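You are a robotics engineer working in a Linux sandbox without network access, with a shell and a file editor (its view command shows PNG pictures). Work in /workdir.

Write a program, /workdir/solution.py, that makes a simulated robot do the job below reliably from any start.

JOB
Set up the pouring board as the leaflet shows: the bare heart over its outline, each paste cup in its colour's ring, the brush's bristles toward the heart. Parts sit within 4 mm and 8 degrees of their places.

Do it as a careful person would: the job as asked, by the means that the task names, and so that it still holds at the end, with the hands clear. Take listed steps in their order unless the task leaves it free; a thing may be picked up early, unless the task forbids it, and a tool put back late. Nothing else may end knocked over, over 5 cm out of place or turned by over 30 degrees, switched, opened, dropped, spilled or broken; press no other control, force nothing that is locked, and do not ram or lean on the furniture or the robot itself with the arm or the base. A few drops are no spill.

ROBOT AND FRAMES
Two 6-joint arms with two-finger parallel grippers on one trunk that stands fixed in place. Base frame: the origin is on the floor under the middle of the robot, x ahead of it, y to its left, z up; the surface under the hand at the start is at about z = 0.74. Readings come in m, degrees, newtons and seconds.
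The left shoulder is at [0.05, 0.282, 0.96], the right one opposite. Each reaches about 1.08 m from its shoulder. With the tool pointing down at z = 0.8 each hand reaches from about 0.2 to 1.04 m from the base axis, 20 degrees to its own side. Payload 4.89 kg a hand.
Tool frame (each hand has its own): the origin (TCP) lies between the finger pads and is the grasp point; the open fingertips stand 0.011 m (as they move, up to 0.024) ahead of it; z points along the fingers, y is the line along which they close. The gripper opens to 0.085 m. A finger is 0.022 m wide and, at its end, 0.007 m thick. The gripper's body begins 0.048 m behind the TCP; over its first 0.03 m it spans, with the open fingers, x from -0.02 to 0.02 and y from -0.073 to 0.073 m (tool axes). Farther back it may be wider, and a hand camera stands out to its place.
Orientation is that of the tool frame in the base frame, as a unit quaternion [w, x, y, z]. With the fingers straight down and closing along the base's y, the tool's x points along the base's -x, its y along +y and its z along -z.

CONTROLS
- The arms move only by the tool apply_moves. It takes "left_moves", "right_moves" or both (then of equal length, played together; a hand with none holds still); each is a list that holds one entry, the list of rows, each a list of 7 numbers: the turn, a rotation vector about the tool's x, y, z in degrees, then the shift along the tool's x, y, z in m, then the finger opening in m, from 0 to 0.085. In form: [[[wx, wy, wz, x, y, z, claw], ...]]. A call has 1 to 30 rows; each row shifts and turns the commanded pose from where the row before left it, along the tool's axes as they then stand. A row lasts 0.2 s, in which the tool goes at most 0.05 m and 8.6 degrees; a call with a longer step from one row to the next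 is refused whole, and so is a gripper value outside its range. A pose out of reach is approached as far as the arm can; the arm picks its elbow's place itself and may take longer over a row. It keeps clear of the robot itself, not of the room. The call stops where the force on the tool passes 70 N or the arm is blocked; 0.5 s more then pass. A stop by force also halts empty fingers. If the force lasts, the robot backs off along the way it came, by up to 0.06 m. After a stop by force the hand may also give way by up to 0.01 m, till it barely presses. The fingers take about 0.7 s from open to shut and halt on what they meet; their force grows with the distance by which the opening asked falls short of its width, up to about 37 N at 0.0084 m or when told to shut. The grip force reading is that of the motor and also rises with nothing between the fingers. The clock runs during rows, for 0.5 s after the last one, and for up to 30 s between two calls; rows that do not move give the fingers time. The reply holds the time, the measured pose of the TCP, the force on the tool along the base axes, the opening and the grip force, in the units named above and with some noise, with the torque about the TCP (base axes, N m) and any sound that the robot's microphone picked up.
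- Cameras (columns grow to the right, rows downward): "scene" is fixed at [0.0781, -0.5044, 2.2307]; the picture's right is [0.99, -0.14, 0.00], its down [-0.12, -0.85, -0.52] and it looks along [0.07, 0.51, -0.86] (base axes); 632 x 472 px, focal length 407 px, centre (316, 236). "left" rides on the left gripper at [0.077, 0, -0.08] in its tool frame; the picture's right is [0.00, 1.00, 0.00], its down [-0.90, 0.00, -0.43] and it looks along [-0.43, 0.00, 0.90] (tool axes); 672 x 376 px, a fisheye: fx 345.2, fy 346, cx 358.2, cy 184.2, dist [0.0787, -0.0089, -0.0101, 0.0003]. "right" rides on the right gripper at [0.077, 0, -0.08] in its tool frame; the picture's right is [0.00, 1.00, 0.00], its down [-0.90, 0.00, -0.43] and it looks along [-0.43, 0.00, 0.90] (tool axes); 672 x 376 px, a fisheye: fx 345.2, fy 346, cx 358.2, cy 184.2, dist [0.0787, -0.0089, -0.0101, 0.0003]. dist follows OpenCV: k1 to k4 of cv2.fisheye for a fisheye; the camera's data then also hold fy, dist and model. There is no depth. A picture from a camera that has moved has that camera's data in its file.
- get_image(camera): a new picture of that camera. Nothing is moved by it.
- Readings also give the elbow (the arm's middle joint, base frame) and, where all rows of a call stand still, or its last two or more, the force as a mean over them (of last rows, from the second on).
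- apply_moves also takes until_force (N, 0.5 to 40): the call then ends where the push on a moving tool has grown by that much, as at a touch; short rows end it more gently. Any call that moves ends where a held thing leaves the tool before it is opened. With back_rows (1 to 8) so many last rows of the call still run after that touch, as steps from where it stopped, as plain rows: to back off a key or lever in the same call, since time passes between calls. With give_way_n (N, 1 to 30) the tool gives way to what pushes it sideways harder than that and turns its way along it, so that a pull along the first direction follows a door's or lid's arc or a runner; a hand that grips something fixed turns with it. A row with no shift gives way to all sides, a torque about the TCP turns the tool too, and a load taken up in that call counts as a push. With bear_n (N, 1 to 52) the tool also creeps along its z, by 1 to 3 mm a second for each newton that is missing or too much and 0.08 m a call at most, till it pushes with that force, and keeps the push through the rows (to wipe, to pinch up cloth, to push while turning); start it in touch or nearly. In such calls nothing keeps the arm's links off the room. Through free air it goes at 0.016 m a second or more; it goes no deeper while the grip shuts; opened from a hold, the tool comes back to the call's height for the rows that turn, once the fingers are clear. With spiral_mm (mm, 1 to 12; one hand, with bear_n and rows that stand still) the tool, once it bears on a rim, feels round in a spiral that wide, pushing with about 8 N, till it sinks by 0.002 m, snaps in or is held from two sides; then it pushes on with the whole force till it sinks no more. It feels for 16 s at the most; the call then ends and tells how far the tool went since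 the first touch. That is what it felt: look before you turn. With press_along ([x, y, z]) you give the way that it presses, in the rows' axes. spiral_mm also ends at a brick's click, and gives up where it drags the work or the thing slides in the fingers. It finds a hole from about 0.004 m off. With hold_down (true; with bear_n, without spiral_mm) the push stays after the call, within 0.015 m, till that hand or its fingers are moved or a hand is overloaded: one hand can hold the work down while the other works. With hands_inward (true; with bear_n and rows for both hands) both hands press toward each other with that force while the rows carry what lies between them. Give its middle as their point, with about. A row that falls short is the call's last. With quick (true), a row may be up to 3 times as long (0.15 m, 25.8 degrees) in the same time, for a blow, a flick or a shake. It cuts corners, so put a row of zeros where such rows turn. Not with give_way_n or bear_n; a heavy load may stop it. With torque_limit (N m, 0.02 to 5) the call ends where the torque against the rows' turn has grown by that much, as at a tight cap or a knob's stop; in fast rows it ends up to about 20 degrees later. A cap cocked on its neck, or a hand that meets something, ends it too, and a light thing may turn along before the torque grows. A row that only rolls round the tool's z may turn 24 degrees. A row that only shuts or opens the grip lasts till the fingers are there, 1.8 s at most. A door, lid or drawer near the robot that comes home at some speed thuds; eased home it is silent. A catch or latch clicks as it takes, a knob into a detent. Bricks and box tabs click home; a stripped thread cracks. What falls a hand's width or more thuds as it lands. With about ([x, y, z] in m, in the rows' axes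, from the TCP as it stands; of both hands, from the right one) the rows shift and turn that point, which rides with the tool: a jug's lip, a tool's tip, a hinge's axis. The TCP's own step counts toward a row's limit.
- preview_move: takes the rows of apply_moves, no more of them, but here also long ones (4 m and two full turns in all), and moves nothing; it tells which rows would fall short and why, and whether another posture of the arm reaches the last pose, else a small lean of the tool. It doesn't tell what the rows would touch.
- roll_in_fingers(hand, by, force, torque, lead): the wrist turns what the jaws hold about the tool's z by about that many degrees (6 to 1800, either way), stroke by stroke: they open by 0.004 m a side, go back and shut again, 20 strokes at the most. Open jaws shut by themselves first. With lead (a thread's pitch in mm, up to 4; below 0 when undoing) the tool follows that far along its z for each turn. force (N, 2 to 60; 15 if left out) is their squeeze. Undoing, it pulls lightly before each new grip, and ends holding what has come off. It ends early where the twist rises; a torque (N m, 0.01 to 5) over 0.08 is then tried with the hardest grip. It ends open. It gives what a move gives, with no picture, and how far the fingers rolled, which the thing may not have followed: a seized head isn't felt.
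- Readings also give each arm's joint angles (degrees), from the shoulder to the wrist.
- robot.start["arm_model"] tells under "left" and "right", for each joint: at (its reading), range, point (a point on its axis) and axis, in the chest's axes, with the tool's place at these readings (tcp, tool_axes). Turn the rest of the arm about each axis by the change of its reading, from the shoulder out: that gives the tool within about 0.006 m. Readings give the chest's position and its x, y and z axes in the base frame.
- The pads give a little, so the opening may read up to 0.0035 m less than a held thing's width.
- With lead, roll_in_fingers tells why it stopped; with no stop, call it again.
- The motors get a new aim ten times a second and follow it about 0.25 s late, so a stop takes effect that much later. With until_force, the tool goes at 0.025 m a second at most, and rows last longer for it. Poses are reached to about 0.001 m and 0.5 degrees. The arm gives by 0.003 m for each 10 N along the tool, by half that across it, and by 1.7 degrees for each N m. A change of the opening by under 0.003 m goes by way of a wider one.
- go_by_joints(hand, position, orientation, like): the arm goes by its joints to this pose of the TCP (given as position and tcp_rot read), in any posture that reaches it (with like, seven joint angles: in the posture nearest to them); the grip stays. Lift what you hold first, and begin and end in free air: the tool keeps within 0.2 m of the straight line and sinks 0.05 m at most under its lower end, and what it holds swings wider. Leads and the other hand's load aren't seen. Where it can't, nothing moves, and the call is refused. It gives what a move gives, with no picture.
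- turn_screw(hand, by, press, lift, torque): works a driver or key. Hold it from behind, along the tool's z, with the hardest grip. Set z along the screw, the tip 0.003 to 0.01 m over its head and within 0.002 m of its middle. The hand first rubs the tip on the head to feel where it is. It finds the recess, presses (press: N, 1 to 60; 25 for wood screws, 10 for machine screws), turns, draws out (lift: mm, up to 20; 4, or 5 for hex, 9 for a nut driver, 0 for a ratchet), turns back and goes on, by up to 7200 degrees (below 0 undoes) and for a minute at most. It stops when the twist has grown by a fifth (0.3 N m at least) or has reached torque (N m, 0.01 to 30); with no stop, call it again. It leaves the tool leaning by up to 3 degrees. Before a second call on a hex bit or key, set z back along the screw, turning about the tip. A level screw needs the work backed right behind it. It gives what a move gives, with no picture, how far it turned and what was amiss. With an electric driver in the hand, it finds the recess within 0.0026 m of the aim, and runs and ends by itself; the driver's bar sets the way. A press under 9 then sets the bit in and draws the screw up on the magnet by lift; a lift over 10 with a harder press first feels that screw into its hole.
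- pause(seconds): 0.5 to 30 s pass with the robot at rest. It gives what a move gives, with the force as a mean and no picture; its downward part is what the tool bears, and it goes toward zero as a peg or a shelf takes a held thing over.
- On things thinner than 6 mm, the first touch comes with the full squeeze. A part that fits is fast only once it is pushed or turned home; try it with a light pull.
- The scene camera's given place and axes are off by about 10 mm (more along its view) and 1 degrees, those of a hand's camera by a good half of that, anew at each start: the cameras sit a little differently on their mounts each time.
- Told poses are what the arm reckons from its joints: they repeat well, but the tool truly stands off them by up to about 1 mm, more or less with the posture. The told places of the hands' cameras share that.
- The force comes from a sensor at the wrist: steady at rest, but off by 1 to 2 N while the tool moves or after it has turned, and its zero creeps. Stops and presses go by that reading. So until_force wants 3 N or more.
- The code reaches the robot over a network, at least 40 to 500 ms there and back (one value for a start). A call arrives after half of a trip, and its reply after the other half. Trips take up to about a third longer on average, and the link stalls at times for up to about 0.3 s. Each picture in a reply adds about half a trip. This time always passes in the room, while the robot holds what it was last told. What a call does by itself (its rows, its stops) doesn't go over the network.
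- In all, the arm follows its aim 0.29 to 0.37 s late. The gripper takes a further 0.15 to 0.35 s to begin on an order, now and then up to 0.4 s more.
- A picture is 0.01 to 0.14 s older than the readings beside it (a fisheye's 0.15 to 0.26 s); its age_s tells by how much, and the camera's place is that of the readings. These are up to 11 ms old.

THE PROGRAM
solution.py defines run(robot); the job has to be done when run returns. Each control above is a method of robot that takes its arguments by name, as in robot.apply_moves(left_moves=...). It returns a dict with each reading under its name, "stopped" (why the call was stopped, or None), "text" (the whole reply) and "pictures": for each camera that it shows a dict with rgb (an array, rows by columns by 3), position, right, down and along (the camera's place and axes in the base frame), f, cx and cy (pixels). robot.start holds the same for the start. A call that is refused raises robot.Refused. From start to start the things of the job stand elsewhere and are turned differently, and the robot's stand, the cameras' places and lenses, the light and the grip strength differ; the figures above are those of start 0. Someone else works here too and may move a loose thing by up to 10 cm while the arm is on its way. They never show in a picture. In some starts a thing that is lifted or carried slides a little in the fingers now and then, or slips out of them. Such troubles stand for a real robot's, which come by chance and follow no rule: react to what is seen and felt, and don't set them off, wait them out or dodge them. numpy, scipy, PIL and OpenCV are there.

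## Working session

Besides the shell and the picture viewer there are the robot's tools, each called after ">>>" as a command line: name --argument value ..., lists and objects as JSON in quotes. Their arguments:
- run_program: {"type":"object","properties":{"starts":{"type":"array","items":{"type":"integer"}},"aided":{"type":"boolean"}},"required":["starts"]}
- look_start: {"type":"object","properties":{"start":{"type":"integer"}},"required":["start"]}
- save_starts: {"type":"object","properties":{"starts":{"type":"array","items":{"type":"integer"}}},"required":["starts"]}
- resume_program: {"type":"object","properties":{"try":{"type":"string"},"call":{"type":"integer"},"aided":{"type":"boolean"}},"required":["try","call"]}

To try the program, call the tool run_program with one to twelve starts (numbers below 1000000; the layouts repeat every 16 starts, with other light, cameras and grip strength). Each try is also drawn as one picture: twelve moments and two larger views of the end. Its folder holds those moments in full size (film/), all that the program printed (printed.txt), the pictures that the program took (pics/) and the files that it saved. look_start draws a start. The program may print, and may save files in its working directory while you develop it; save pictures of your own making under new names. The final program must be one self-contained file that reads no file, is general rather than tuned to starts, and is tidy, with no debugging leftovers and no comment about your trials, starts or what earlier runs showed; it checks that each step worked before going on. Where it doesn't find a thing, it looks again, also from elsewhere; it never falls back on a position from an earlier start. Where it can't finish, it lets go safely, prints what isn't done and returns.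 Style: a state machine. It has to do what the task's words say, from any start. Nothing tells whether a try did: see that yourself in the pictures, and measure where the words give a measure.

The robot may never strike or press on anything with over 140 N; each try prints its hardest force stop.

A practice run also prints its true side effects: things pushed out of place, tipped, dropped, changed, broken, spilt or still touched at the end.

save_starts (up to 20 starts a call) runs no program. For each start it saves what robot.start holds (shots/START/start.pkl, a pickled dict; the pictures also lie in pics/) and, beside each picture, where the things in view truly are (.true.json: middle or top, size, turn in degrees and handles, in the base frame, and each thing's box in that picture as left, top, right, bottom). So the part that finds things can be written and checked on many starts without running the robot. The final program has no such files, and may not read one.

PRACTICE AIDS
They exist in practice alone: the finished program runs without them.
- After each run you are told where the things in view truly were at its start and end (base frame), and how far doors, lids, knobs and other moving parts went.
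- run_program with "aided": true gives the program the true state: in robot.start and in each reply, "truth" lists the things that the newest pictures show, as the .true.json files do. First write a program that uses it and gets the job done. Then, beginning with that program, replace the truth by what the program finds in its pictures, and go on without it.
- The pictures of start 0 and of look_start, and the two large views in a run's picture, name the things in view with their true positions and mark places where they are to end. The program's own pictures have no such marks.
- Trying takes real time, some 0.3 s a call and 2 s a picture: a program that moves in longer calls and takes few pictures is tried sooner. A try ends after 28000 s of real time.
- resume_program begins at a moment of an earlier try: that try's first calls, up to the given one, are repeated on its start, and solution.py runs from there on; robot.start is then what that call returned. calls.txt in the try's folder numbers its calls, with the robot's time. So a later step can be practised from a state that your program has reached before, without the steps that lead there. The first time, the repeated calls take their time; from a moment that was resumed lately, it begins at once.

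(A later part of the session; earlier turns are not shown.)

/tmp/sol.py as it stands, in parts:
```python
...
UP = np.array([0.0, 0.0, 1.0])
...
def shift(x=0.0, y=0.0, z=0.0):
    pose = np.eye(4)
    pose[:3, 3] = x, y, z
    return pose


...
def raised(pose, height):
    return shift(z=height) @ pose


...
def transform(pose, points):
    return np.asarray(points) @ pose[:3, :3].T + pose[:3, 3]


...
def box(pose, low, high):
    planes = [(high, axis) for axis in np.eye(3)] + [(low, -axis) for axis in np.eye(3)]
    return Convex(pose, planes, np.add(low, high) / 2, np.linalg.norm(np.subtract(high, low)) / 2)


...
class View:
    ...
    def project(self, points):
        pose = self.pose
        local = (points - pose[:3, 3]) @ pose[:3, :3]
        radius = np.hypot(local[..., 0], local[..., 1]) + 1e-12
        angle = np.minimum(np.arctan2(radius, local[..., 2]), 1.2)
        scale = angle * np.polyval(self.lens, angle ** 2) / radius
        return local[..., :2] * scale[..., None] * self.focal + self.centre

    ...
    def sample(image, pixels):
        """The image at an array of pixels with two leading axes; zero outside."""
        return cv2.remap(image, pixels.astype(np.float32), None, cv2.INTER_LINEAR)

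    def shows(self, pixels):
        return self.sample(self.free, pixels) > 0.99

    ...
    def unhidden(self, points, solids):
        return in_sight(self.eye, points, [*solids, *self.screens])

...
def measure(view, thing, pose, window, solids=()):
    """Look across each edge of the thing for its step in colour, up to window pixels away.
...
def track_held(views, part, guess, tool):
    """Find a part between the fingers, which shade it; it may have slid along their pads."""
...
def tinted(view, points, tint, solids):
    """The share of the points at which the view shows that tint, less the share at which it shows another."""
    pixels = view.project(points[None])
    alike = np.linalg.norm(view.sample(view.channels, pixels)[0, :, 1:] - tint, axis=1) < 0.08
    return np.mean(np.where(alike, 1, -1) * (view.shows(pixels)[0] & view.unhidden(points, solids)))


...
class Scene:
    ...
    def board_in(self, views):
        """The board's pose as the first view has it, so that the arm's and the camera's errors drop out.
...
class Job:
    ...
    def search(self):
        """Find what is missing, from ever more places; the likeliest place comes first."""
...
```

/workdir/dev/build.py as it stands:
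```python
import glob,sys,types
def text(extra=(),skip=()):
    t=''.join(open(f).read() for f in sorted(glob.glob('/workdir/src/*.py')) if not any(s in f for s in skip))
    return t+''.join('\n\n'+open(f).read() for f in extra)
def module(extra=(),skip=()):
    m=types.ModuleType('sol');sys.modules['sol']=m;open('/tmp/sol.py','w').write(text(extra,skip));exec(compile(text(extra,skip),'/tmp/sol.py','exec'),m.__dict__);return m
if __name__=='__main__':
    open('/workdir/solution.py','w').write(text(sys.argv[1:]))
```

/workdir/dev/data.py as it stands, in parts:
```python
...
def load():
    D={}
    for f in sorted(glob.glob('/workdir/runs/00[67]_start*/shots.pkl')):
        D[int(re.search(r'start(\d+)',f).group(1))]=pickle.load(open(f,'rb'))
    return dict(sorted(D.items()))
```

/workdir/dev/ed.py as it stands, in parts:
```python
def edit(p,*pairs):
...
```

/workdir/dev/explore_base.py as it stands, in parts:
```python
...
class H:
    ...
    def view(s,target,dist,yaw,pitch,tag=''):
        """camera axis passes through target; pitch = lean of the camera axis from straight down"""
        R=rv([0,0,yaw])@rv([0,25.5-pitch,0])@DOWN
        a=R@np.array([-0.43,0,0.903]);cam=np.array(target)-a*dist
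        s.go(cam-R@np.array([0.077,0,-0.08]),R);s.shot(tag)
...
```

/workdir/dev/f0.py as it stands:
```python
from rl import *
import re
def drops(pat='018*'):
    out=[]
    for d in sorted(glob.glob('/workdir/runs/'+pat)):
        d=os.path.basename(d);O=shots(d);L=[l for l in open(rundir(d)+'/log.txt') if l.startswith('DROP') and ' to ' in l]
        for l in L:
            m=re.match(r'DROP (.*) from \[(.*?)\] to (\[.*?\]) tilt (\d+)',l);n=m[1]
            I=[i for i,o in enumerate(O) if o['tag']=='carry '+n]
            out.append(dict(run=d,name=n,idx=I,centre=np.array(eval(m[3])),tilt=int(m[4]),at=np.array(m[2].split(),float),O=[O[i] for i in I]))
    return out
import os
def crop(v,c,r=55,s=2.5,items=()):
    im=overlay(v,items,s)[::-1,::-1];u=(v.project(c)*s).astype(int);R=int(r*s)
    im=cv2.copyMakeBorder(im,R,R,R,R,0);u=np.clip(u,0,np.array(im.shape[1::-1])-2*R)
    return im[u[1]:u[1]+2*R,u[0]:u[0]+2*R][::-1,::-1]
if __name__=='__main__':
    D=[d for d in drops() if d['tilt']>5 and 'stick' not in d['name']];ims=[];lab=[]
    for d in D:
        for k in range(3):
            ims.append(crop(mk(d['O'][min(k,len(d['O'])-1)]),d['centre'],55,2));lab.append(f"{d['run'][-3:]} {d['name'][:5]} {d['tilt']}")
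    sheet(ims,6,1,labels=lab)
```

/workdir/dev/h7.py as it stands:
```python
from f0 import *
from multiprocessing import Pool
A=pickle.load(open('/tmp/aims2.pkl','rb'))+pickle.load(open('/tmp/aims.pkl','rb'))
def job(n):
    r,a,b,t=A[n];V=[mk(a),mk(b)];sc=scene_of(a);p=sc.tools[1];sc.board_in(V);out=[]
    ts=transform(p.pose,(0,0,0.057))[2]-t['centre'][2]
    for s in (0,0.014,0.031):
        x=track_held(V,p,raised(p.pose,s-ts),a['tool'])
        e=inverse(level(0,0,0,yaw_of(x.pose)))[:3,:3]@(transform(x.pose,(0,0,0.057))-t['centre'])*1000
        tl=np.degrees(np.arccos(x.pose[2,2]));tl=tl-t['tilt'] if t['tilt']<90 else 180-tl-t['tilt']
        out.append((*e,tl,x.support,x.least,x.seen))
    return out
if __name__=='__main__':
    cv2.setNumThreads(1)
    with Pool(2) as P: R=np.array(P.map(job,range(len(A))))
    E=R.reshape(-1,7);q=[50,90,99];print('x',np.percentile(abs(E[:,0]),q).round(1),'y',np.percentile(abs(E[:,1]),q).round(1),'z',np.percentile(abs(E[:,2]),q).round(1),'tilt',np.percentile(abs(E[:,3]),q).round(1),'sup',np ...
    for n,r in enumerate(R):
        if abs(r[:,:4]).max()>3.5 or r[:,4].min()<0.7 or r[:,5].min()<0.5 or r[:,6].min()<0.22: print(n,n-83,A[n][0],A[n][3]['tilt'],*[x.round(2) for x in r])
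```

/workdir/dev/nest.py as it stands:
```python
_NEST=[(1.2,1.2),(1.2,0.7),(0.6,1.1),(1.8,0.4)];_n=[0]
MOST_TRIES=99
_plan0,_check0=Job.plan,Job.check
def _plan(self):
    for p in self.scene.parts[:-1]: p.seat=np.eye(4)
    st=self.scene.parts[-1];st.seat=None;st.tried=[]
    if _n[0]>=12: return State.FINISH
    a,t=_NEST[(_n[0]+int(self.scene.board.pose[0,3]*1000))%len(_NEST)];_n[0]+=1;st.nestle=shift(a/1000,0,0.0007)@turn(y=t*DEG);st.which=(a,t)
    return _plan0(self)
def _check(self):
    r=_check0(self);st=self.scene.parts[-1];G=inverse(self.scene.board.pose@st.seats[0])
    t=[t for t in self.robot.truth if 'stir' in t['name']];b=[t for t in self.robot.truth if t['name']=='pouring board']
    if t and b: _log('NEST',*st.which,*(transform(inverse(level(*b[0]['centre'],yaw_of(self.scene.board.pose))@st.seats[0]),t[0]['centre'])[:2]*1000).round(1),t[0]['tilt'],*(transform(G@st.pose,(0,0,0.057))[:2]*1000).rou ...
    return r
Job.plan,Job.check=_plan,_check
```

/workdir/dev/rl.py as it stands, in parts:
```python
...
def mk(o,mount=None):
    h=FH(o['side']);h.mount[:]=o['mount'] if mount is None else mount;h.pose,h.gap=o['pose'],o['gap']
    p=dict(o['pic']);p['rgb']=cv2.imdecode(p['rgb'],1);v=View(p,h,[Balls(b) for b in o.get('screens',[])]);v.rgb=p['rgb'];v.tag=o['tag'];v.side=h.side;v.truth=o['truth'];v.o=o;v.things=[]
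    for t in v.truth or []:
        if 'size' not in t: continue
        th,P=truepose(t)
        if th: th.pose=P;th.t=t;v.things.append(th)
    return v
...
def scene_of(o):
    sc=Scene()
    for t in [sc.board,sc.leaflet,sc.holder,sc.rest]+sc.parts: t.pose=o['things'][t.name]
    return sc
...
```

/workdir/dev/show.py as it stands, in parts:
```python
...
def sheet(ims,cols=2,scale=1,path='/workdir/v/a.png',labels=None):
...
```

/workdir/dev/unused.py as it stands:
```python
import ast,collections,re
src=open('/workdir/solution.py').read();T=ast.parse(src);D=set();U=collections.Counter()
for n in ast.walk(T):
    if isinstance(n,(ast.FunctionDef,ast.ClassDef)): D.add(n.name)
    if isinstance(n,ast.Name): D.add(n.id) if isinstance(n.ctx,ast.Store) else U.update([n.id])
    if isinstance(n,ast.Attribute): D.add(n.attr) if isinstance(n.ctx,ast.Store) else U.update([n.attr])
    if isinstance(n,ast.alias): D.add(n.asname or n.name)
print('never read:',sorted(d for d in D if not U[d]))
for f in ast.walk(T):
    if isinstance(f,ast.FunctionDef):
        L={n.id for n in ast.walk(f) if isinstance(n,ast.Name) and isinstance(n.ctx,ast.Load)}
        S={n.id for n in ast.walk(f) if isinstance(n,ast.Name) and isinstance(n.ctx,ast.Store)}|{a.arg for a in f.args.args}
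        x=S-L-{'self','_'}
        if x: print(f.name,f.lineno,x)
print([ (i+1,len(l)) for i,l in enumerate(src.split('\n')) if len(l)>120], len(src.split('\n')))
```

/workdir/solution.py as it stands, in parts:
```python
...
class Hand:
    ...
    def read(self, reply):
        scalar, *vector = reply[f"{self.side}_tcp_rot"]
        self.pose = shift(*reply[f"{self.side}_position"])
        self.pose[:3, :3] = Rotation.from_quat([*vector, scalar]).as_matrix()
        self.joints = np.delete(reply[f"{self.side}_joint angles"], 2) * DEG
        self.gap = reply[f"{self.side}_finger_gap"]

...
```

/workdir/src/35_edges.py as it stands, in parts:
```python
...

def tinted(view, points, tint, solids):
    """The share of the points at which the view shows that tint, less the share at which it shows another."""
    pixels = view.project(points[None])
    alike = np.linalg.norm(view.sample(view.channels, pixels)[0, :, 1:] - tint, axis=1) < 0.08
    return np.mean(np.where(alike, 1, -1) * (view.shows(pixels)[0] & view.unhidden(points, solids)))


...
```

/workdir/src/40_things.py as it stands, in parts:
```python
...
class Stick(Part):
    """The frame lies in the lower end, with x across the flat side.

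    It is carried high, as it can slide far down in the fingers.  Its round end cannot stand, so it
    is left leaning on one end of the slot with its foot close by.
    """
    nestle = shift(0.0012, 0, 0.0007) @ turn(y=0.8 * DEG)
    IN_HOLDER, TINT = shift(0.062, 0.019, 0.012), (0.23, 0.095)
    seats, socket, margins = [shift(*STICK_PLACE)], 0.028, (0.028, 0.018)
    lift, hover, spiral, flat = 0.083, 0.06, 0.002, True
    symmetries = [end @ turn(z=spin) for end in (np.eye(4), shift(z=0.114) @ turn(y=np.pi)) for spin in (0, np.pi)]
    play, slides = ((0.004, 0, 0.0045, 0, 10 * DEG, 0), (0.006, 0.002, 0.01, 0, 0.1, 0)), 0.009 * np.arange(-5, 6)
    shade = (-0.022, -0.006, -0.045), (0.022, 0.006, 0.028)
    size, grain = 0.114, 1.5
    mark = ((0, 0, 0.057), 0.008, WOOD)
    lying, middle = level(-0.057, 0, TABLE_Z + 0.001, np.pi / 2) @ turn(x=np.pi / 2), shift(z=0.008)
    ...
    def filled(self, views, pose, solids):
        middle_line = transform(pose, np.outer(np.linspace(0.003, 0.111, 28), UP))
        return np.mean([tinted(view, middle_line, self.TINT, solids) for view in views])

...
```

```bash
cd /workdir/dev; cat > h8.py <<'E'
from f0 import *
A=pickle.load(open('/tmp/aims2.pkl','rb'))+pickle.load(open('/tmp/aims.pkl','rb'));ims=[];lab=[]
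for n in map(int,sys.argv[1:]):
    r,a,b,t=A[n];V=[mk(a),mk(b)];sc=scene_of(a);p=sc.tools[1];sc.board_in(V)
    x=track_held(V,p,p.pose,a['tool']);shade=[box(a['tool'],*p.shade)]
    pts=transform(x.pose, np.outer(np.linspace(0.003, 0.111, 28), UP))
    print(n,((transform(x.pose,(0,0,0.057))-t['centre'])*1000).round(1),[round(tinted(v,pts,p.TINT,shade),2) for v in V],[round(measure(v,p,x.pose,3,shade).expected) for v in V])
    for v in V: ims.append(crop(v,np.array(t['centre']),85,1.7,[(p,x.pose)]));lab.append(f'{n}')
sheet(ims,4,1,labels=lab)
E
python h8.py 87 94 109 85
```

```text
87 [-0.4  0.7  1.2] [np.float64(0.0), np.float64(-0.61)] [0, 36]
94 [-0.5 -2.8 19.6] [np.float64(0.0), np.float64(-0.36)] [9, 27]
109 [-0.6 -0.9 -2.1] [np.float64(0.0), np.float64(0.89)] [0, 47]
85 [-0.8  4.   1.2] [np.float64(0.18), np.float64(0.43)] [21, 31]
```

View /workdir/v/a.png

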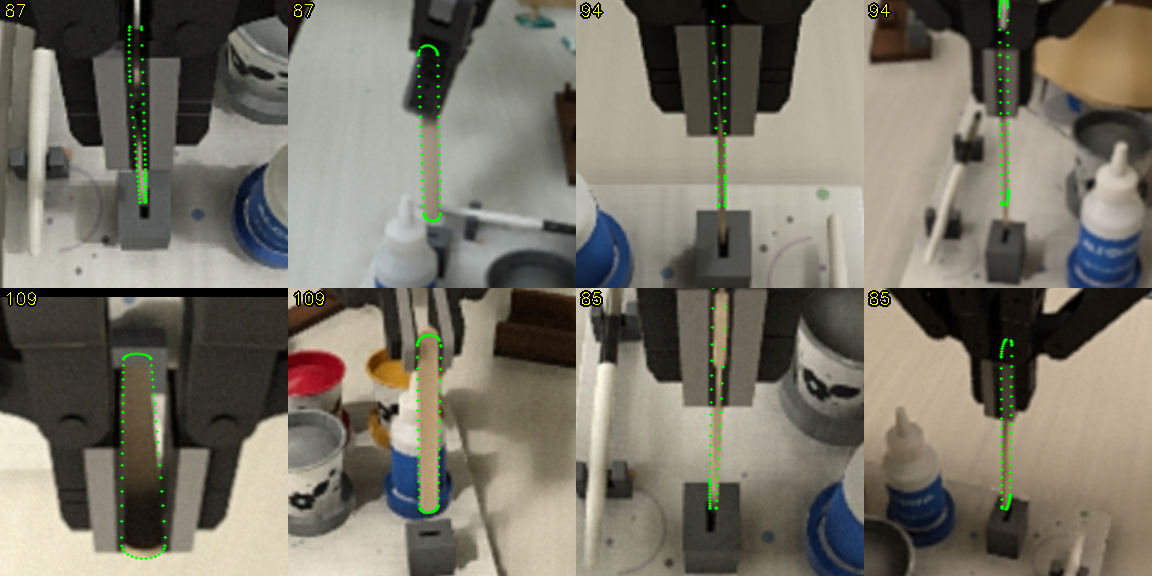

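```bash
cd /workdir/dev; cat > h1.py <<'E'
from f0 import *
A=pickle.load(open('/tmp/aims2.pkl','rb'))+pickle.load(open('/tmp/aims.pkl','rb'))
R=[]
for n,(r,a,b,t) in enumerate(A):
    V=[mk(a),mk(b)];sc=scene_of(a);p=sc.tools[1];sc.board_in(V)
    ts=transform(p.pose,(0,0,0.057))[2]-t['centre'][2];p.slides=[0]
    x=track_held(V,p,raised(p.pose,-ts),a['tool']);shade=[box(a['tool'],*p.shade)]
    pts=transform(x.pose, np.outer(np.linspace(0.003, 0.111, 28), UP));row=[]
    for v in V:
        px=v.project(pts[None]);vis=v.shows(px)[0]&v.unhidden(pts,shade)
        row+=list(np.median(v.sample(v.channels,px)[0][vis],0)) if vis.any() else [np.nan]*3
    R.append(row)
    if not 0.17<row[4]<0.3: print(n,r,np.round(row,2))
R=np.array(R);print(np.nanpercentile(R,[0,2,10,50,90,98,100],axis=0))
E
python h1.py
```

```text
87 015_start67 [ nan  nan  nan 0.95 0.11 0.08]
88 015_start67 [ nan  nan  nan 0.92 0.13 0.08]
90 015_start67 [0.64 0.14 0.06 0.7  0.33 0.14]
94 015_start72 [0.47 0.19 0.07 0.83 0.08 0.04]
126 027_start126 [ 0.25  0.03 -0.    1.    0.01 -0.01]
130 027_start128 [0.62 0.21 0.08 0.64 0.35 0.13]
132 027_start128 [0.69 0.22 0.1  0.6  0.37 0.12]
135 027_start130 [ 0.45  0.2   0.08  0.44 -0.12 -0.05]
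[[ 0.254 -0.01  -0.012  0.441 -0.119 -0.047]
 [ 0.448  0.109  0.043  0.519  0.109  0.063]
 [ 0.478  0.129  0.052  0.562  0.206  0.08 ]
 [ 0.752  0.15   0.064  0.745  0.236  0.098]
 [ 0.929  0.199  0.082  0.835  0.261  0.115]
 [ 0.952  0.23   0.1    0.903  0.302  0.126]
 [ 0.96   0.239  0.105  1.003  0.369  0.14 ]]
```

```bash
cd /workdir; python - <<'E'
import sys
sys.path.insert(0,'dev'); from ed import edit
edit('35_edges.py',('''def tinted(view, points, tint, solids):
    """The share of the points at which the view shows that tint, less the share at which it shows another."""
    pixels = view.project(points[None])
    alike = np.linalg.norm(view.sample(view.channels, pixels)[0, :, 1:] - tint, axis=1) < 0.08
''','''def tinted(view, points, low, high, solids):
    """The share of the points at which the view shows a tint in that range, less the share with another."""
    pixels = view.project(points[None])
    tints = view.sample(view.channels, pixels)[0, :, 1:]
    alike = ((low < tints) & (tints < high)).all(1)
'''))
edit('40_things.py',('IN_HOLDER, TINT = shift(0.062, 0.019, 0.012), (0.23, 0.095)','IN_HOLDER, TINTS = shift(0.062, 0.019, 0.012), ((0.09, 0.035), (0.4, 0.17))'),('self.TINT,','*self.TINTS,'))
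E
python dev/build.py dev/spy.py; cd dev; export OMP_NUM_THREADS=1 OPENBLAS_NUM_THREADS=1; python h7.py | cut -c1-200; cd ..; sed -i 's/^_NEST=.*/_NEST=[(1.2,1.2),(1.2,0.8),(0.8,0.8),(1.4,0.4)];_n=[0]/' dev/nest.py; python dev/build.py dev/spy.py dev/nest.py
```

```text
x [0.6 1.5 5.5] y [0.4 1.  4.8] z [ 0.6  1.6 36.8] tilt [0.6 1.4 5.7] sup [0.52 0.92 0.98]
84 1 015_start65 3 [ 3.6   0.11 -0.47 -2.54  0.97  0.94  0.4 ] [ 2.93  0.1  -0.22 -2.2   0.97  0.95  0.41] [ 2.93  0.09 -0.59 -2.47  0.97  0.94  0.42]
85 2 015_start65 5 [ 4.04  0.74  1.13 -3.38  0.97  0.93  0.4 ] [ 4.07  0.74  0.84 -3.49  0.96  0.92  0.4 ] [ 4.16  0.75  0.72 -3.64  0.96  0.92  0.4 ]
94 11 015_start72 2 [ 2.71 -0.75  1.17  0.51  0.98  0.97  0.41] [ 0.94 -0.61  3.19  0.2   0.99  0.98  0.38] [ 1.8  -0.52 14.49 -0.58  0.98  0.97  0.26]
109 26 019_start108 179 [-0.47  1.68 -5.52 -3.11  0.98  0.98  0.34] [-0.33  2.53 -6.77 -3.41  0.98  0.98  0.36] [-0.38  2.48 -6.   -2.77  0.98  0.98  0.35]
110 27 019_start108 179 [ 0.12  1.71 -5.33 -2.06  0.99  0.99  0.36] [ 0.24  2.64 -6.8  -2.47  0.99  0.99  0.35] [-0.01  1.03 -3.42 -0.97  0.99  0.99  0.35]
126 43 027_start126 9 [-5.46  7.84 36.82 -5.65  0.76  0.47  0.48] [-5.45  7.84 36.81 -5.66  0.76  0.47  0.48] [-5.44  7.84 36.8  -5.67  0.76  0.47  0.48]
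134 51 027_start130 15 [  4.98   5.01  28.4  -11.44   0.52   0.5    0.47] [ 7.43  4.94 33.42 -1.29  0.67  0.64  0.44] [ 4.08  4.53 82.29 -4.23  0.72  0.72  0.16]
135 52 027_start130 22 [ 11.58  -0.36  47.37 -21.2    0.84   0.73   0.36] [ 10.89  -0.35  47.32 -20.41   0.85   0.75   0.36] [ 10.91  -0.35  47.37 -20.43   0.85   0.75   0.36]
140 57 027_start135 2 [ 0.33 -0.31  9.59  0.55  0.95  0.93  0.59] [ 0.33 -0.31  9.63  0.59  0.95  0.93  0.59] [ 0.31 -0.31  9.57  0.58  0.95  0.93  0.59]
```

```bash
cd /workdir; grep -n "TINTS\|def tinted\|touched\|part.shade\|^_NEST" solution.py; python -c "import ast;ast.parse(open('solution.py').read());print('ok')"
```

```text
606:    shade = [box(tool, *part.shade)]
612:def tinted(view, points, low, high, solids):
1119:    IN_HOLDER, TINTS = shift(0.062, 0.019, 0.012), ((0.09, 0.035), (0.4, 0.17))
1141:        return np.mean([tinted(view, middle_line, *self.TINTS, solids) for view in views])
1852:        touched = hand.feel(raised(leave.grasp, part.socket + 0.008)) or hand.feel(under, 0.002)
1856:            touched = hand.feel(raised(hand.pose, under[2, 3] - hand.pose[2, 3]), 0.002)
1858:        if perched() or (socketed and not touched):
2131:_NEST=[(1.2,1.2),(1.2,0.8),(0.8,0.8),(1.4,0.4)];_n=[0]
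ok
```

>>> run_program --starts '[142,146,148,149,152,156]' --aided true

```text
start 142: the program ran to its end; ended at 816 s after 411 calls; force stops 0; side effects: none; picture: runs/031_start142/film.png
truly, at the start (base frame, m): pouring board middle [0.582, 0.098, 0.761], turned -4.0 degrees; small riser cup middle [0.659, -0.35, 0.76], turned -178.0 degrees; small riser cup middle [0.705, -0.242, 0.76], turned -6.0 degrees; small riser cup middle [0.474, -0.304, 0.76], turned 23.0 degrees; small riser cup middle [0.813, -0.277, 0.76], turned 79.0 degrees; bare plywood heart middle [0.714, 0.354, 0.775], turned -84.0 degrees; red paste cup middle [0.577, -0.129, 0.768], turned -20.0 degrees; gold paste cup middle [0.47, -0.212, 0.768], turned -11.0 degrees; silver paste cup middle [0.733, -0.325, 0.768], turned -85.0 degrees; alcohol dropper middle [0.768, -0.204, 0.789], turned 178.0 degrees; dabbing brush middle [0.473, 0.375, 0.768], turned -87.0 degrees; upright stir stick middle [0.509, 0.292, 0.809], turned -87.0 degrees; board rest middle [0.719, 0.354, 0.756], turned -92.0 degrees; brush holder middle [0.487, 0.355, 0.76], turned -87.0 degrees; pouring leaflet middle [0.92, 0.066, 0.873], turned -91.0 degrees; purple heart paperweight middle [0.573, -0.505, 0.748], turned -80.0 degrees
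truly, at the end (base frame, m): pouring board middle [0.582, 0.097, 0.761], turned -4.0 degrees; small riser cup middle [0.659, -0.35, 0.76], turned -178.0 degrees; small riser cup middle [0.705, -0.242, 0.76], turned -6.0 degrees; small riser cup middle [0.474, -0.304, 0.76], turned 23.0 degrees; small riser cup middle [0.813, -0.277, 0.76], turned 79.0 degrees; bare plywood heart middle [0.714, 0.354, 0.775], turned -84.0 degrees; red paste cup middle [0.577, -0.129, 0.768], turned -20.0 degrees; gold paste cup middle [0.47, -0.212, 0.768], turned -11.0 degrees; silver paste cup middle [0.733, -0.325, 0.768], turned -85.0 degrees; alcohol dropper middle [0.768, -0.204, 0.789], turned 178.0 degrees; dabbing brush middle [0.473, 0.375, 0.768], turned -87.0 degrees; upright stir stick middle [0.713, 0.033, 0.811], turned 176.0 degrees; purple heart paperweight middle [0.573, -0.505, 0.748], turned -80.0 degrees; brush holder middle [0.487, 0.355, 0.76], turned -87.0 degrees; pink mailer left front ear middle [0.516, -0.673, 0.741], turned to -0.0 degrees (shut 90.0, open 0.0); pink mailer left inner wall middle [0.595, -0.599, 0.741], turned to -0.0 degrees (shut 90.0, open 0.0)
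truly, parts that move: pink mailer left front ear turns from 90 (shut) to 0 (open) degrees: -0 at the start, -0 to -0 on the way, -0 at the end; pink mailer left inner wall turns from 90 (shut) to 0 (open) degrees: -0 at the start, -0 to -0 on the way, -0 at the end; pink mailer left wall top turns from 90 (shut) to 0 (open) degrees: -0 at the start, -0 to -0 on the way, -0 at the end
Not done: stir stick

start 146: the program ran to its end; ended at 1028 s after 495 calls; force stops 0; side effects: none; picture: runs/031_start146/film.png
truly, at the start (base frame, m): pouring board middle [0.719, 0.214, 0.761], turned -88.0 degrees; small riser cup middle [0.553, 0.234, 0.76], turned 100.0 degrees; small riser cup middle [0.543, 0.142, 0.76], turned 24.0 degrees; small riser cup middle [0.676, -0.031, 0.76], turned 175.0 degrees; small riser cup middle [0.616, -0.164, 0.76], turned -24.0 degrees; bare plywood heart middle [0.797, 0.527, 0.775], turned -109.0 degrees; red paste cup middle [0.463, -0.165, 0.768], turned 127.0 degrees; gold paste cup middle [0.539, -0.048, 0.768], turned 15.0 degrees; silver paste cup middle [0.957, -0.149, 0.768], turned -123.0 degrees; alcohol dropper middle [0.788, -0.104, 0.789], turned 177.0 degrees; dabbing brush middle [0.509, 0.46, 0.768], turned -95.0 degrees; upright stir stick middle [0.532, 0.374, 0.809], turned -95.0 degrees; purple heart paperweight middle [0.623, -0.355, 0.748], turned -80.0 degrees; pendant box middle [0.745, -0.355, 0.748], turned -97.0 degrees; pink mailer left inner wall middle [0.645, -0.449, 0.741], turned to -0.0 degrees (shut 90.0, open 0.0); brush holder middle [0.519, 0.439, 0.76], turned -95.0 degrees
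truly, at the end (base frame, m): pouring board middle [0.72, 0.214, 0.761], turned -88.0 degrees; small riser cup middle [0.553, 0.234, 0.76], turned 100.0 degrees; small riser cup middle [0.543, 0.142, 0.76], turned 24.0 degrees; small riser cup middle [0.676, -0.031, 0.76], turned 175.0 degrees; small riser cup middle [0.616, -0.164, 0.76], turned -24.0 degrees; bare plywood heart middle [0.797, 0.527, 0.775], turned -109.0 degrees; red paste cup middle [0.463, -0.165, 0.768], turned 127.0 degrees; gold paste cup middle [0.539, -0.048, 0.768], turned 15.0 degrees; silver paste cup middle [0.957, -0.149, 0.768], turned -123.0 degrees; alcohol dropper middle [0.788, -0.104, 0.789], turned 177.0 degrees; dabbing brush middle [0.509, 0.46, 0.768], turned -95.0 degrees; upright stir stick middle [0.67, 0.078, 0.811], turned -88.0 degrees; brush holder middle [0.519, 0.439, 0.76], turned -95.0 degrees; pink mailer left front ear middle [0.566, -0.523, 0.741], turned to -0.0 degrees (shut 90.0, open 0.0); pink mailer front wall middle [0.565, -0.63, 0.741], turned to 0.0 degrees (shut 90.0, open 0.0); pink mailer left outer wall middle [0.645, -0.513, 0.741], turned to -0.0 degrees (shut 90.0, open 0.0)
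truly, parts that move: pink mailer left inner wall turns from 90 (shut) to 0 (open) degrees: -0 at the start, -0 to -0 on the way, -0 at the end; pink mailer left front ear turns from 90 (shut) to 0 (open) degrees: -0 at the start, -0 to -0 on the way, -0 at the end; pink mailer front wall turns from 90 (shut) to 0 (open) degrees: 0 at the start, 0 to 0 on the way, 0 at the end; pink mailer left outer wall turns from 90 (shut) to 0 (open) degrees: -0 at the start, -0 to -0 on the way, -0 at the end; pink mailer left wall top turns from 90 (shut) to 0 (open) degrees: -0 at the start, -0 to -0 on the way, -0 at the end; pink mailer left lid wing turns from 90 (shut) to 0 (open) degrees: 0 at the start, 0 to 0 on the way, 0 at the end
GRASP: the left arm stopped in row 8 (left hand): the held thing left the tool; the commanded pose is now the measured one
GRASP: the left arm stopped in row 8 (left hand): the held thing left the tool; the commanded pose is now the measured one
Not done: stir stick

start 148: the program ran to its end; ended at 985 s after 433 calls; force stops 0; side effects: none; picture: runs/031_start148/film.png
truly, at the start (base frame, m): pouring board middle [0.797, 0.061, 0.761], turned -87.0 degrees; small riser cup middle [0.623, -0.316, 0.76], turned 54.0 degrees; small riser cup middle [0.505, -0.125, 0.76], turned 128.0 degrees; small riser cup middle [1.059, -0.3, 0.76], turned -29.0 degrees; small riser cup middle [0.838, -0.242, 0.76], turned -105.0 degrees; bare plywood heart middle [0.823, 0.366, 0.775], turned -81.0 degrees; red paste cup middle [0.708, -0.2, 0.768], turned 176.0 degrees; gold paste cup middle [0.582, -0.034, 0.768], turned 143.0 degrees; silver paste cup middle [0.603, 0.154, 0.768], turned -67.0 degrees; alcohol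 dropper middle [0.705, -0.274, 0.789], turned 86.0 degrees; dabbing brush middle [0.535, 0.343, 0.768], turned -65.0 degrees; upright stir stick middle [0.6, 0.28, 0.809], turned -65.0 degrees; purple heart paperweight middle [0.673, -0.505, 0.748], turned -80.0 degrees; brush holder middle [0.555, 0.33, 0.76], turned -65.0 degrees; pink mailer left inner wall middle [0.695, -0.599, 0.741], turned to -0.0 degrees (shut 90.0, open 0.0); pendant box middle [0.795, -0.505, 0.748], turned -97.0 degrees
truly, at the end (base frame, m): pouring board middle [0.798, 0.061, 0.761], turned -87.0 degrees; small riser cup middle [0.623, -0.316, 0.76], turned 54.0 degrees; small riser cup middle [0.505, -0.125, 0.76], turned 128.0 degrees; small riser cup middle [1.059, -0.3, 0.76], turned -29.0 degrees; small riser cup middle [0.838, -0.242, 0.76], turned -105.0 degrees; bare plywood heart middle [0.823, 0.366, 0.775], turned -81.0 degrees; red paste cup middle [0.708, -0.2, 0.768], turned 176.0 degrees; gold paste cup middle [0.582, -0.034, 0.768], turned 143.0 degrees; silver paste cup middle [0.603, 0.154, 0.768], turned -67.0 degrees; alcohol dropper middle [0.705, -0.274, 0.789], turned 86.0 degrees; dabbing brush middle [0.535, 0.343, 0.768], turned -64.0 degrees; upright stir stick middle [0.752, -0.075, 0.811], turned -87.0 degrees; brush holder middle [0.555, 0.33, 0.76], turned -64.0 degrees; pink mailer left front ear middle [0.616, -0.673, 0.741], turned to -0.0 degrees (shut 90.0, open 0.0); purple heart paperweight middle [0.673, -0.505, 0.748], turned -80.0 degrees; pink mailer left inner wall middle [0.695, -0.599, 0.741], turned to -0.0 degrees (shut 90.0, open 0.0)
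truly, parts that move: pink mailer left inner wall turns from 90 (shut) to 0 (open) degrees: -0 at the start, -0 to -0 on the way, -0 at the end; pink mailer left front ear turns from 90 (shut) to 0 (open) degrees: -0 at the start, -0 to -0 on the way, -0 at the end
Not done: stir stick

start 149: the program ran to its end; ended at 903 s after 415 calls; force stops 0; side effects: none; picture: runs/031_start149/film.png
truly, at the start (base frame, m): pouring board middle [0.641, 0.212, 0.761], turned -93.0 degrees; small riser cup middle [0.452, 0.303, 0.76], turned 11.0 degrees; small riser cup middle [0.378, -0.05, 0.76], turned -131.0 degrees; small riser cup middle [0.886, -0.069, 0.76], turned 27.0 degrees; small riser cup middle [0.772, -0.192, 0.76], turned -154.0 degrees; bare plywood heart middle [0.664, 0.503, 0.775], turned -87.0 degrees; red paste cup middle [0.753, -0.071, 0.768], turned 45.0 degrees; gold paste cup middle [0.512, -0.106, 0.768], turned -120.0 degrees; silver paste cup middle [0.41, 0.097, 0.768], turned -50.0 degrees; alcohol dropper middle [0.906, -0.15, 0.789], turned -28.0 degrees; dabbing brush middle [0.513, 0.518, 0.768], turned -88.0 degrees; upright stir stick middle [0.547, 0.435, 0.809], turned -88.0 degrees; brush holder middle [0.526, 0.498, 0.76], turned -88.0 degrees; pendant box middle [0.645, -0.355, 0.748], turned -97.0 degrees; purple heart paperweight middle [0.523, -0.355, 0.748], turned -80.0 degrees; board rest middle [0.669, 0.503, 0.756], turned -95.0 degrees
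truly, at the end (base frame, m): pouring board middle [0.642, 0.212, 0.761], turned -93.0 degrees; small riser cup middle [0.452, 0.303, 0.76], turned 11.0 degrees; small riser cup middle [0.378, -0.05, 0.76], turned -131.0 degrees; small riser cup middle [0.886, -0.069, 0.76], turned 27.0 degrees; small riser cup middle [0.772, -0.192, 0.76], turned -154.0 degrees; bare plywood heart middle [0.664, 0.503, 0.775], turned -87.0 degrees; red paste cup middle [0.753, -0.071, 0.768], turned 45.0 degrees; gold paste cup middle [0.512, -0.106, 0.768], turned -120.0 degrees; silver paste cup middle [0.41, 0.097, 0.768], turned -50.0 degrees; alcohol dropper middle [0.906, -0.15, 0.789], turned -28.0 degrees; dabbing brush middle [0.513, 0.518, 0.768], turned -88.0 degrees; upright stir stick middle [0.581, 0.081, 0.811], turned -93.0 degrees; pink mailer left front ear middle [0.466, -0.523, 0.741], turned to -0.0 degrees (shut 90.0, open 0.0); brush holder middle [0.526, 0.498, 0.76], turned -88.0 degrees; pink mailer front wall middle [0.465, -0.63, 0.741], turned to 0.0 degrees (shut 90.0, open 0.0); pink mailer left outer wall middle [0.545, -0.513, 0.741], turned to -0.0 degrees (shut 90.0, open 0.0)
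truly, parts that move: pink mailer left front ear turns from 90 (shut) to 0 (open) degrees: -0 at the start, -0 to -0 on the way, -0 at the end; pink mailer front wall turns from 90 (shut) to 0 (open) degrees: 0 at the start, 0 to 0 on the way, 0 at the end; pink mailer left outer wall turns from 90 (shut) to 0 (open) degrees: -0 at the start, -0 to -0 on the way, -0 at the end; pink mailer left wall top turns from 90 (shut) to 0 (open) degrees: -0 at the start, -0 to -0 on the way, -0 at the end; pink mailer left inner wall turns from 90 (shut) to 0 (open) degrees: -0 at the start, -0 to -0 on the way, -0 at the end
Not done: stir stick

start 152: the program ran to its end; ended at 943 s after 416 calls; force stops 0; side effects: none; picture: runs/031_start152/film.png
truly, at the start (base frame, m): pouring board middle [0.706, 0.167, 0.761], turned -91.0 degrees; small riser cup middle [0.513, 0.176, 0.76], turned 166.0 degrees; small riser cup middle [0.508, -0.152, 0.76], turned -6.0 degrees; small riser cup middle [0.75, -0.076, 0.76], turned 89.0 degrees; small riser cup middle [0.704, -0.192, 0.76], turned -91.0 degrees; bare plywood heart middle [0.757, 0.484, 0.775], turned -83.0 degrees; red paste cup middle [0.787, -0.161, 0.768], turned 61.0 degrees; gold paste cup middle [0.596, -0.177, 0.768], turned -56.0 degrees; silver paste cup middle [0.512, 0.043, 0.768], turned 14.0 degrees; alcohol dropper middle [0.928, -0.115, 0.789], turned -67.0 degrees; dabbing brush middle [0.471, 0.395, 0.768], turned -76.0 degrees; upright stir stick middle [0.522, 0.321, 0.809], turned -76.0 degrees; brush holder middle [0.489, 0.379, 0.76], turned -76.0 degrees; purple heart paperweight middle [0.573, -0.405, 0.748], turned -80.0 degrees; pendant box middle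 [0.695, -0.405, 0.748], turned -97.0 degrees; pink mailer left inner wall middle [0.595, -0.499, 0.741], turned to -0.0 degrees (shut 90.0, open 0.0)
truly, at the end (base frame, m): pouring board middle [0.709, 0.166, 0.761], turned -90.0 degrees; small riser cup middle [0.513, 0.176, 0.76], turned 166.0 degrees; small riser cup middle [0.508, -0.152, 0.76], turned -6.0 degrees; small riser cup middle [0.75, -0.076, 0.76], turned 89.0 degrees; small riser cup middle [0.704, -0.192, 0.76], turned -91.0 degrees; bare plywood heart middle [0.757, 0.484, 0.775], turned -83.0 degrees; red paste cup middle [0.787, -0.161, 0.768], turned 61.0 degrees; gold paste cup middle [0.596, -0.177, 0.768], turned -56.0 degrees; silver paste cup middle [0.512, 0.043, 0.768], turned 14.0 degrees; alcohol dropper middle [0.928, -0.115, 0.789], turned -67.0 degrees; dabbing brush middle [0.471, 0.395, 0.768], turned -76.0 degrees; upright stir stick middle [0.653, 0.032, 0.811], turned -91.0 degrees; pink mailer left front ear middle [0.516, -0.573, 0.741], turned to -0.0 degrees (shut 90.0, open 0.0); brush holder middle [0.489, 0.379, 0.76], turned -76.0 degrees; pink mailer left wall top middle [0.595, -0.53, 0.741], turned to -0.0 degrees (shut 90.0, open 0.0); pink mailer left inner wall middle [0.595, -0.499, 0.741], turned to -0.0 degrees (shut 90.0, open 0.0)
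truly, parts that move: pink mailer left inner wall turns from 90 (shut) to 0 (open) degrees: -0 at the start, -0 to -0 on the way, -0 at the end; pink mailer left front ear turns from 90 (shut) to 0 (open) degrees: -0 at the start, -0 to -0 on the way, -0 at the end; pink mailer left wall top turns from 90 (shut) to 0 (open) degrees: -0 at the start, -0 to -0 on the way, -0 at the end; pink mailer left outer wall turns from 90 (shut) to 0 (open) degrees: -0 at the start, -0 to -0 on the way, -0 at the end
Not done: stir stick

start 156: the program ran to its end; ended at 1040 s after 413 calls; force stops 0; side effects: none; picture: runs/031_start156/film.png
truly, at the start (base frame, m): pouring board middle [0.648, 0.15, 0.761], turned 15.0 degrees; small riser cup middle [0.926, 0.015, 0.76], turned -19.0 degrees; small riser cup middle [0.896, -0.099, 0.76], turned -154.0 degrees; small riser cup middle [0.89, 0.292, 0.76], turned 101.0 degrees; small riser cup middle [0.903, 0.193, 0.76], turned -64.0 degrees; bare plywood heart middle [0.853, 0.431, 0.775], turned -92.0 degrees; red paste cup middle [0.895, -0.206, 0.768], turned 108.0 degrees; gold paste cup middle [0.737, -0.06, 0.768], turned -179.0 degrees; silver paste cup middle [0.719, -0.199, 0.768], turned -55.0 degrees; alcohol dropper middle [1.051, -0.173, 0.789], turned -22.0 degrees; dabbing brush middle [0.614, 0.437, 0.768], turned -121.0 degrees; upright stir stick middle [0.598, 0.349, 0.809], turned -121.0 degrees; purple heart paperweight middle [0.723, -0.405, 0.748], turned -80.0 degrees; pendant box middle [0.845, -0.405, 0.748], turned -97.0 degrees; brush holder middle [0.614, 0.414, 0.76], turned -121.0 degrees; pink mailer left inner wall middle [0.745, -0.499, 0.741], turned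 to -0.0 degrees (shut 90.0, open 0.0)
truly, at the end (base frame, m): pouring board middle [0.648, 0.15, 0.761], turned 15.0 degrees; small riser cup middle [0.926, 0.015, 0.76], turned -19.0 degrees; small riser cup middle [0.896, -0.099, 0.76], turned -154.0 degrees; small riser cup middle [0.89, 0.292, 0.76], turned 101.0 degrees; small riser cup middle [0.903, 0.193, 0.76], turned -64.0 degrees; bare plywood heart middle [0.853, 0.431, 0.775], turned -92.0 degrees; red paste cup middle [0.895, -0.206, 0.768], turned 108.0 degrees; gold paste cup middle [0.737, -0.06, 0.768], turned -179.0 degrees; silver paste cup middle [0.719, -0.199, 0.768], turned -55.0 degrees; alcohol dropper middle [1.051, -0.173, 0.789], turned -22.0 degrees; dabbing brush middle [0.614, 0.437, 0.768], turned -121.0 degrees; upright stir stick middle [0.792, 0.132, 0.811], turned -164.0 degrees; brush holder middle [0.614, 0.414, 0.76], turned -121.0 degrees; pink mailer left front ear middle [0.666, -0.573, 0.741], turned to -0.0 degrees (shut 90.0, open 0.0); pink mailer front wall middle [0.665, -0.68, 0.741], turned to 0.0 degrees (shut 90.0, open 0.0)
truly, parts that move: pink mailer left inner wall turns from 90 (shut) to 0 (open) degrees: -0 at the start, -0 to -0 on the way, -0 at the end; pink mailer left front ear turns from 90 (shut) to 0 (open) degrees: -0 at the start, -0 to -0 on the way, -0 at the end; pink mailer front wall turns from 90 (shut) to 0 (open) degrees: 0 at the start, 0 to 0 on the way, 0 at the end
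Not done: stir stick
```

```bash
cd /workdir; cat > dev/nestsum.py <<'E'
import glob,re,sys,collections
R=collections.defaultdict(list)
for f in sorted(glob.glob(f'runs/{sys.argv[1]}*/log.txt')):
    b=[]
    for l in open(f):
        if 'aim c' in l: aim=re.search(r'tilt (\S+)',l)[1]
        if 'set_down' in l: n=l.count('feel')
        if l.startswith('NEST'):
            s=l.split();R[tuple(s[1:3])].append((int(s[5]),float(s[8]),float(s[3]),f[-11:-8],aim,n));b.append(s[-2:])
        if l.startswith('!!') or 'STOP' in l or 'SOUND' in l: print(f[-11:-8],l[:170].rstrip())
    print(f[-11:-8],'board',b[0],b[-1])
for k,v in sorted(R.items()):
    print(k,len(v),'true>=4:',sum(x[0]>=4 for x in v),' '.join(f'{x[0]}/{x[1]}' for x in v))
E
python dev/nestsum.py 031
```

```text
142    STOP stopped in row 2 (left hand): it sank and bears again, or is held from two sides; the commanded pose is now the measured one 5, -0.0279] | chest position: [-0.000
142 board ['0.582', '0.098'] ['0.582', '0.097']
146    STOP None 3599] | left joints allow a turn about the tool's z of: [280.0, -60.0] | the left tool went since the first touch: [0.0013, -0.0002, -0.0001] | chest positio
146    STOP stopped in row 2 (left hand): it sank and bears again, or is held from two sides; the commanded pose is now the measured one 0013, -0.0014, -0.0278] | chest posit
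146    STOP None 3621] | left joints allow a turn about the tool's z of: [280.0, -60.0] | the left tool went since the first touch: [0.0005, -0.0005, -0.0003] | chest positio
146    STOP stopped in row 8 (left hand): the held thing left the tool; the commanded pose is now the measured one
146 !! grasp c311 v79 Trouble('the left arm stopped in row 8 (left hand): the held thing left the tool; the commanded pose is now the measured one') err [-0.4  0.1 -0. ] tilt
146    STOP stopped in row 8 (left hand): the held thing left the tool; the commanded pose is now the measured one
146 !! grasp c378 v98 Trouble('the left arm stopped in row 8 (left hand): the held thing left the tool; the commanded pose is now the measured one') err [-0.4 -0.7 -0.2] tilt
146 board ['0.72', '0.214'] ['0.72', '0.214']
148    STOP stopped in row 2 (right hand): it sank and bears again, or is held from two sides; the commanded pose is now the measured one 78] | chest position: [-0.0001, -0.0
148 board ['0.797', '0.061'] ['0.798', '0.061']
149    STOP stopped in row 2 (left hand): it sank and bears again, or is held from two sides; the commanded pose is now the measured one 02, -0.0279] | chest position: [0.000
149    STOP stopped in row 2 (left hand): it sank and bears again, or is held from two sides; the commanded pose is now the measured one 004, -0.0002, -0.0278] | chest positi
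149    STOP stopped in row 2 (left hand): it sank and bears again, or is held from two sides; the commanded pose is now the measured one .0004, -0.0283] | chest position: [0.
149    STOP stopped in row 2 (left hand): it sank and bears again, or is held from two sides; the commanded pose is now the measured one 0.002, 0.0002, -0.028] | chest positi
149 board ['0.641', '0.212'] ['0.642', '0.212']
152    STOP None , 1.3601] | left joints allow a turn about the tool's z of: [100.0, -240.0] | the left tool went since the first touch: [0.0009, -0.001, -0.0009] | chest pos
152 board ['0.706', '0.167'] ['0.709', '0.166']
156    STOP stopped in row 2 (left hand): it sank and bears again, or is held from two sides; the commanded pose is now the measured one .0004, 0.0012, -0.029] | chest positi
156    STOP stopped in row 2 (left hand): it sank and bears again, or is held from two sides; the commanded pose is now the measured one .0011, 0.0017, -0.028] | chest positi
156 board ['0.648', '0.15'] ['0.648', '0.15']
('0.8', '0.8') 18 true>=4: 3 1/1.3 1/1.1 1/1.4 2/2.3 2/2.3 2/2.5 2/2.1 5/-4.9 4/3.3 2/1.8 2/2.0 2/1.6 1/1.8 3/2.5 4/3.4 2/2.4 1/1.6 1/1.4
('1.2', '0.8') 18 true>=4: 1 2/2.1 1/1.2 3/2.9 3/3.0 2/2.2 1/1.8 2/2.4 0/0.5 2/2.1 2/2.6 2/1.9 3/2.7 4/3.5 2/2.3 3/2.1 2/2.4 1/1.2 1/1.6
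('1.2', '1.2') 17 true>=4: 3 1/1.5 2/1.6 2/1.6 4/3.7 3/2.8 2/1.5 4/4.2 0/0.3 2/1.7 3/2.6 2/1.9 3/3.3 4/3.9 3/2.9 1/1.8 2/2.1 2/2.1
('1.4', '0.4') 17 true>=4: 1 1/1.0 2/-2.5 0/0.8 2/2.1 2/2.7 5/4.6 1/1.6 1/1.3 2/1.8 2/2.2 1/0.8 2/2.1 3/2.5 1/1.5 2/1.9 2/2.0 1/1.6
```

```bash
cd /workdir; python dev/build.py; python dev/unused.py | tail -3; grep -n "nestle = " solution.py; grep -c "truth\|_log\|_NEST" solution.py; awk 'length>120' solution.py | wc -l; md5sum solution.py; cp solution.py /tmp/solution_032.py; cat dev/end.py
```

```text
restings 968 {'on_board'}
stances 1213 {'taking'}
[] 2058
1118:    nestle = shift(0.0012, 0, 0.0007) @ turn(y=0.8 * DEG)
0
0
a6a6ce57b36772e292da0320085f437d  solution.py
# rows: start | board x y yaw | risers | heart x y yaw | red | gold | silver | dropper | brush x y yaw | stick x y yaw   (mm)
import sys,numpy as np
D=[(-106,-30),(-44,-30),(-119,37),(-31,37)]
G=dict(heart=(-75,-13),red=(62,75),gold=(132,75),silver=(62,3),dropper=(132,3),brush=(70,-98),stick=(132,-55))
for l in sys.stdin:
    if not l.strip(): continue
    s,b,r,*o=[np.array(x.split(),float) for x in l.split('|')];a=np.radians(b[2]);R=np.array([[np.cos(a),np.sin(a)],[-np.sin(a),np.cos(a)]])
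    loc=lambda p:R@(p[:2]-b[:2]);E=[min(np.linalg.norm(loc(p)-d) for d in D) for p in r.reshape(-1,2)];t=f"{s[0]:.0f} risers "+' '.join(f'{e:.1f}' for e in E).ljust(15);Y=[]
    for (k,g),p in zip(G.items(),o):
        e=np.linalg.norm(loc(p)-g);E.append(e);t+=f' | {k} {e:.1f}'
        if len(p)>2: m=180 if k=='stick' else 360;y=(p[2]-b[2]+m/2)%m-m/2;Y.append(abs(y));t+=f'/{y:.0f}°'
    print(t,'| worst',f'{max(E):.1f}',max(Y),'OK' if max(E)<4 and max(Y)<8 else 'BAD')
```

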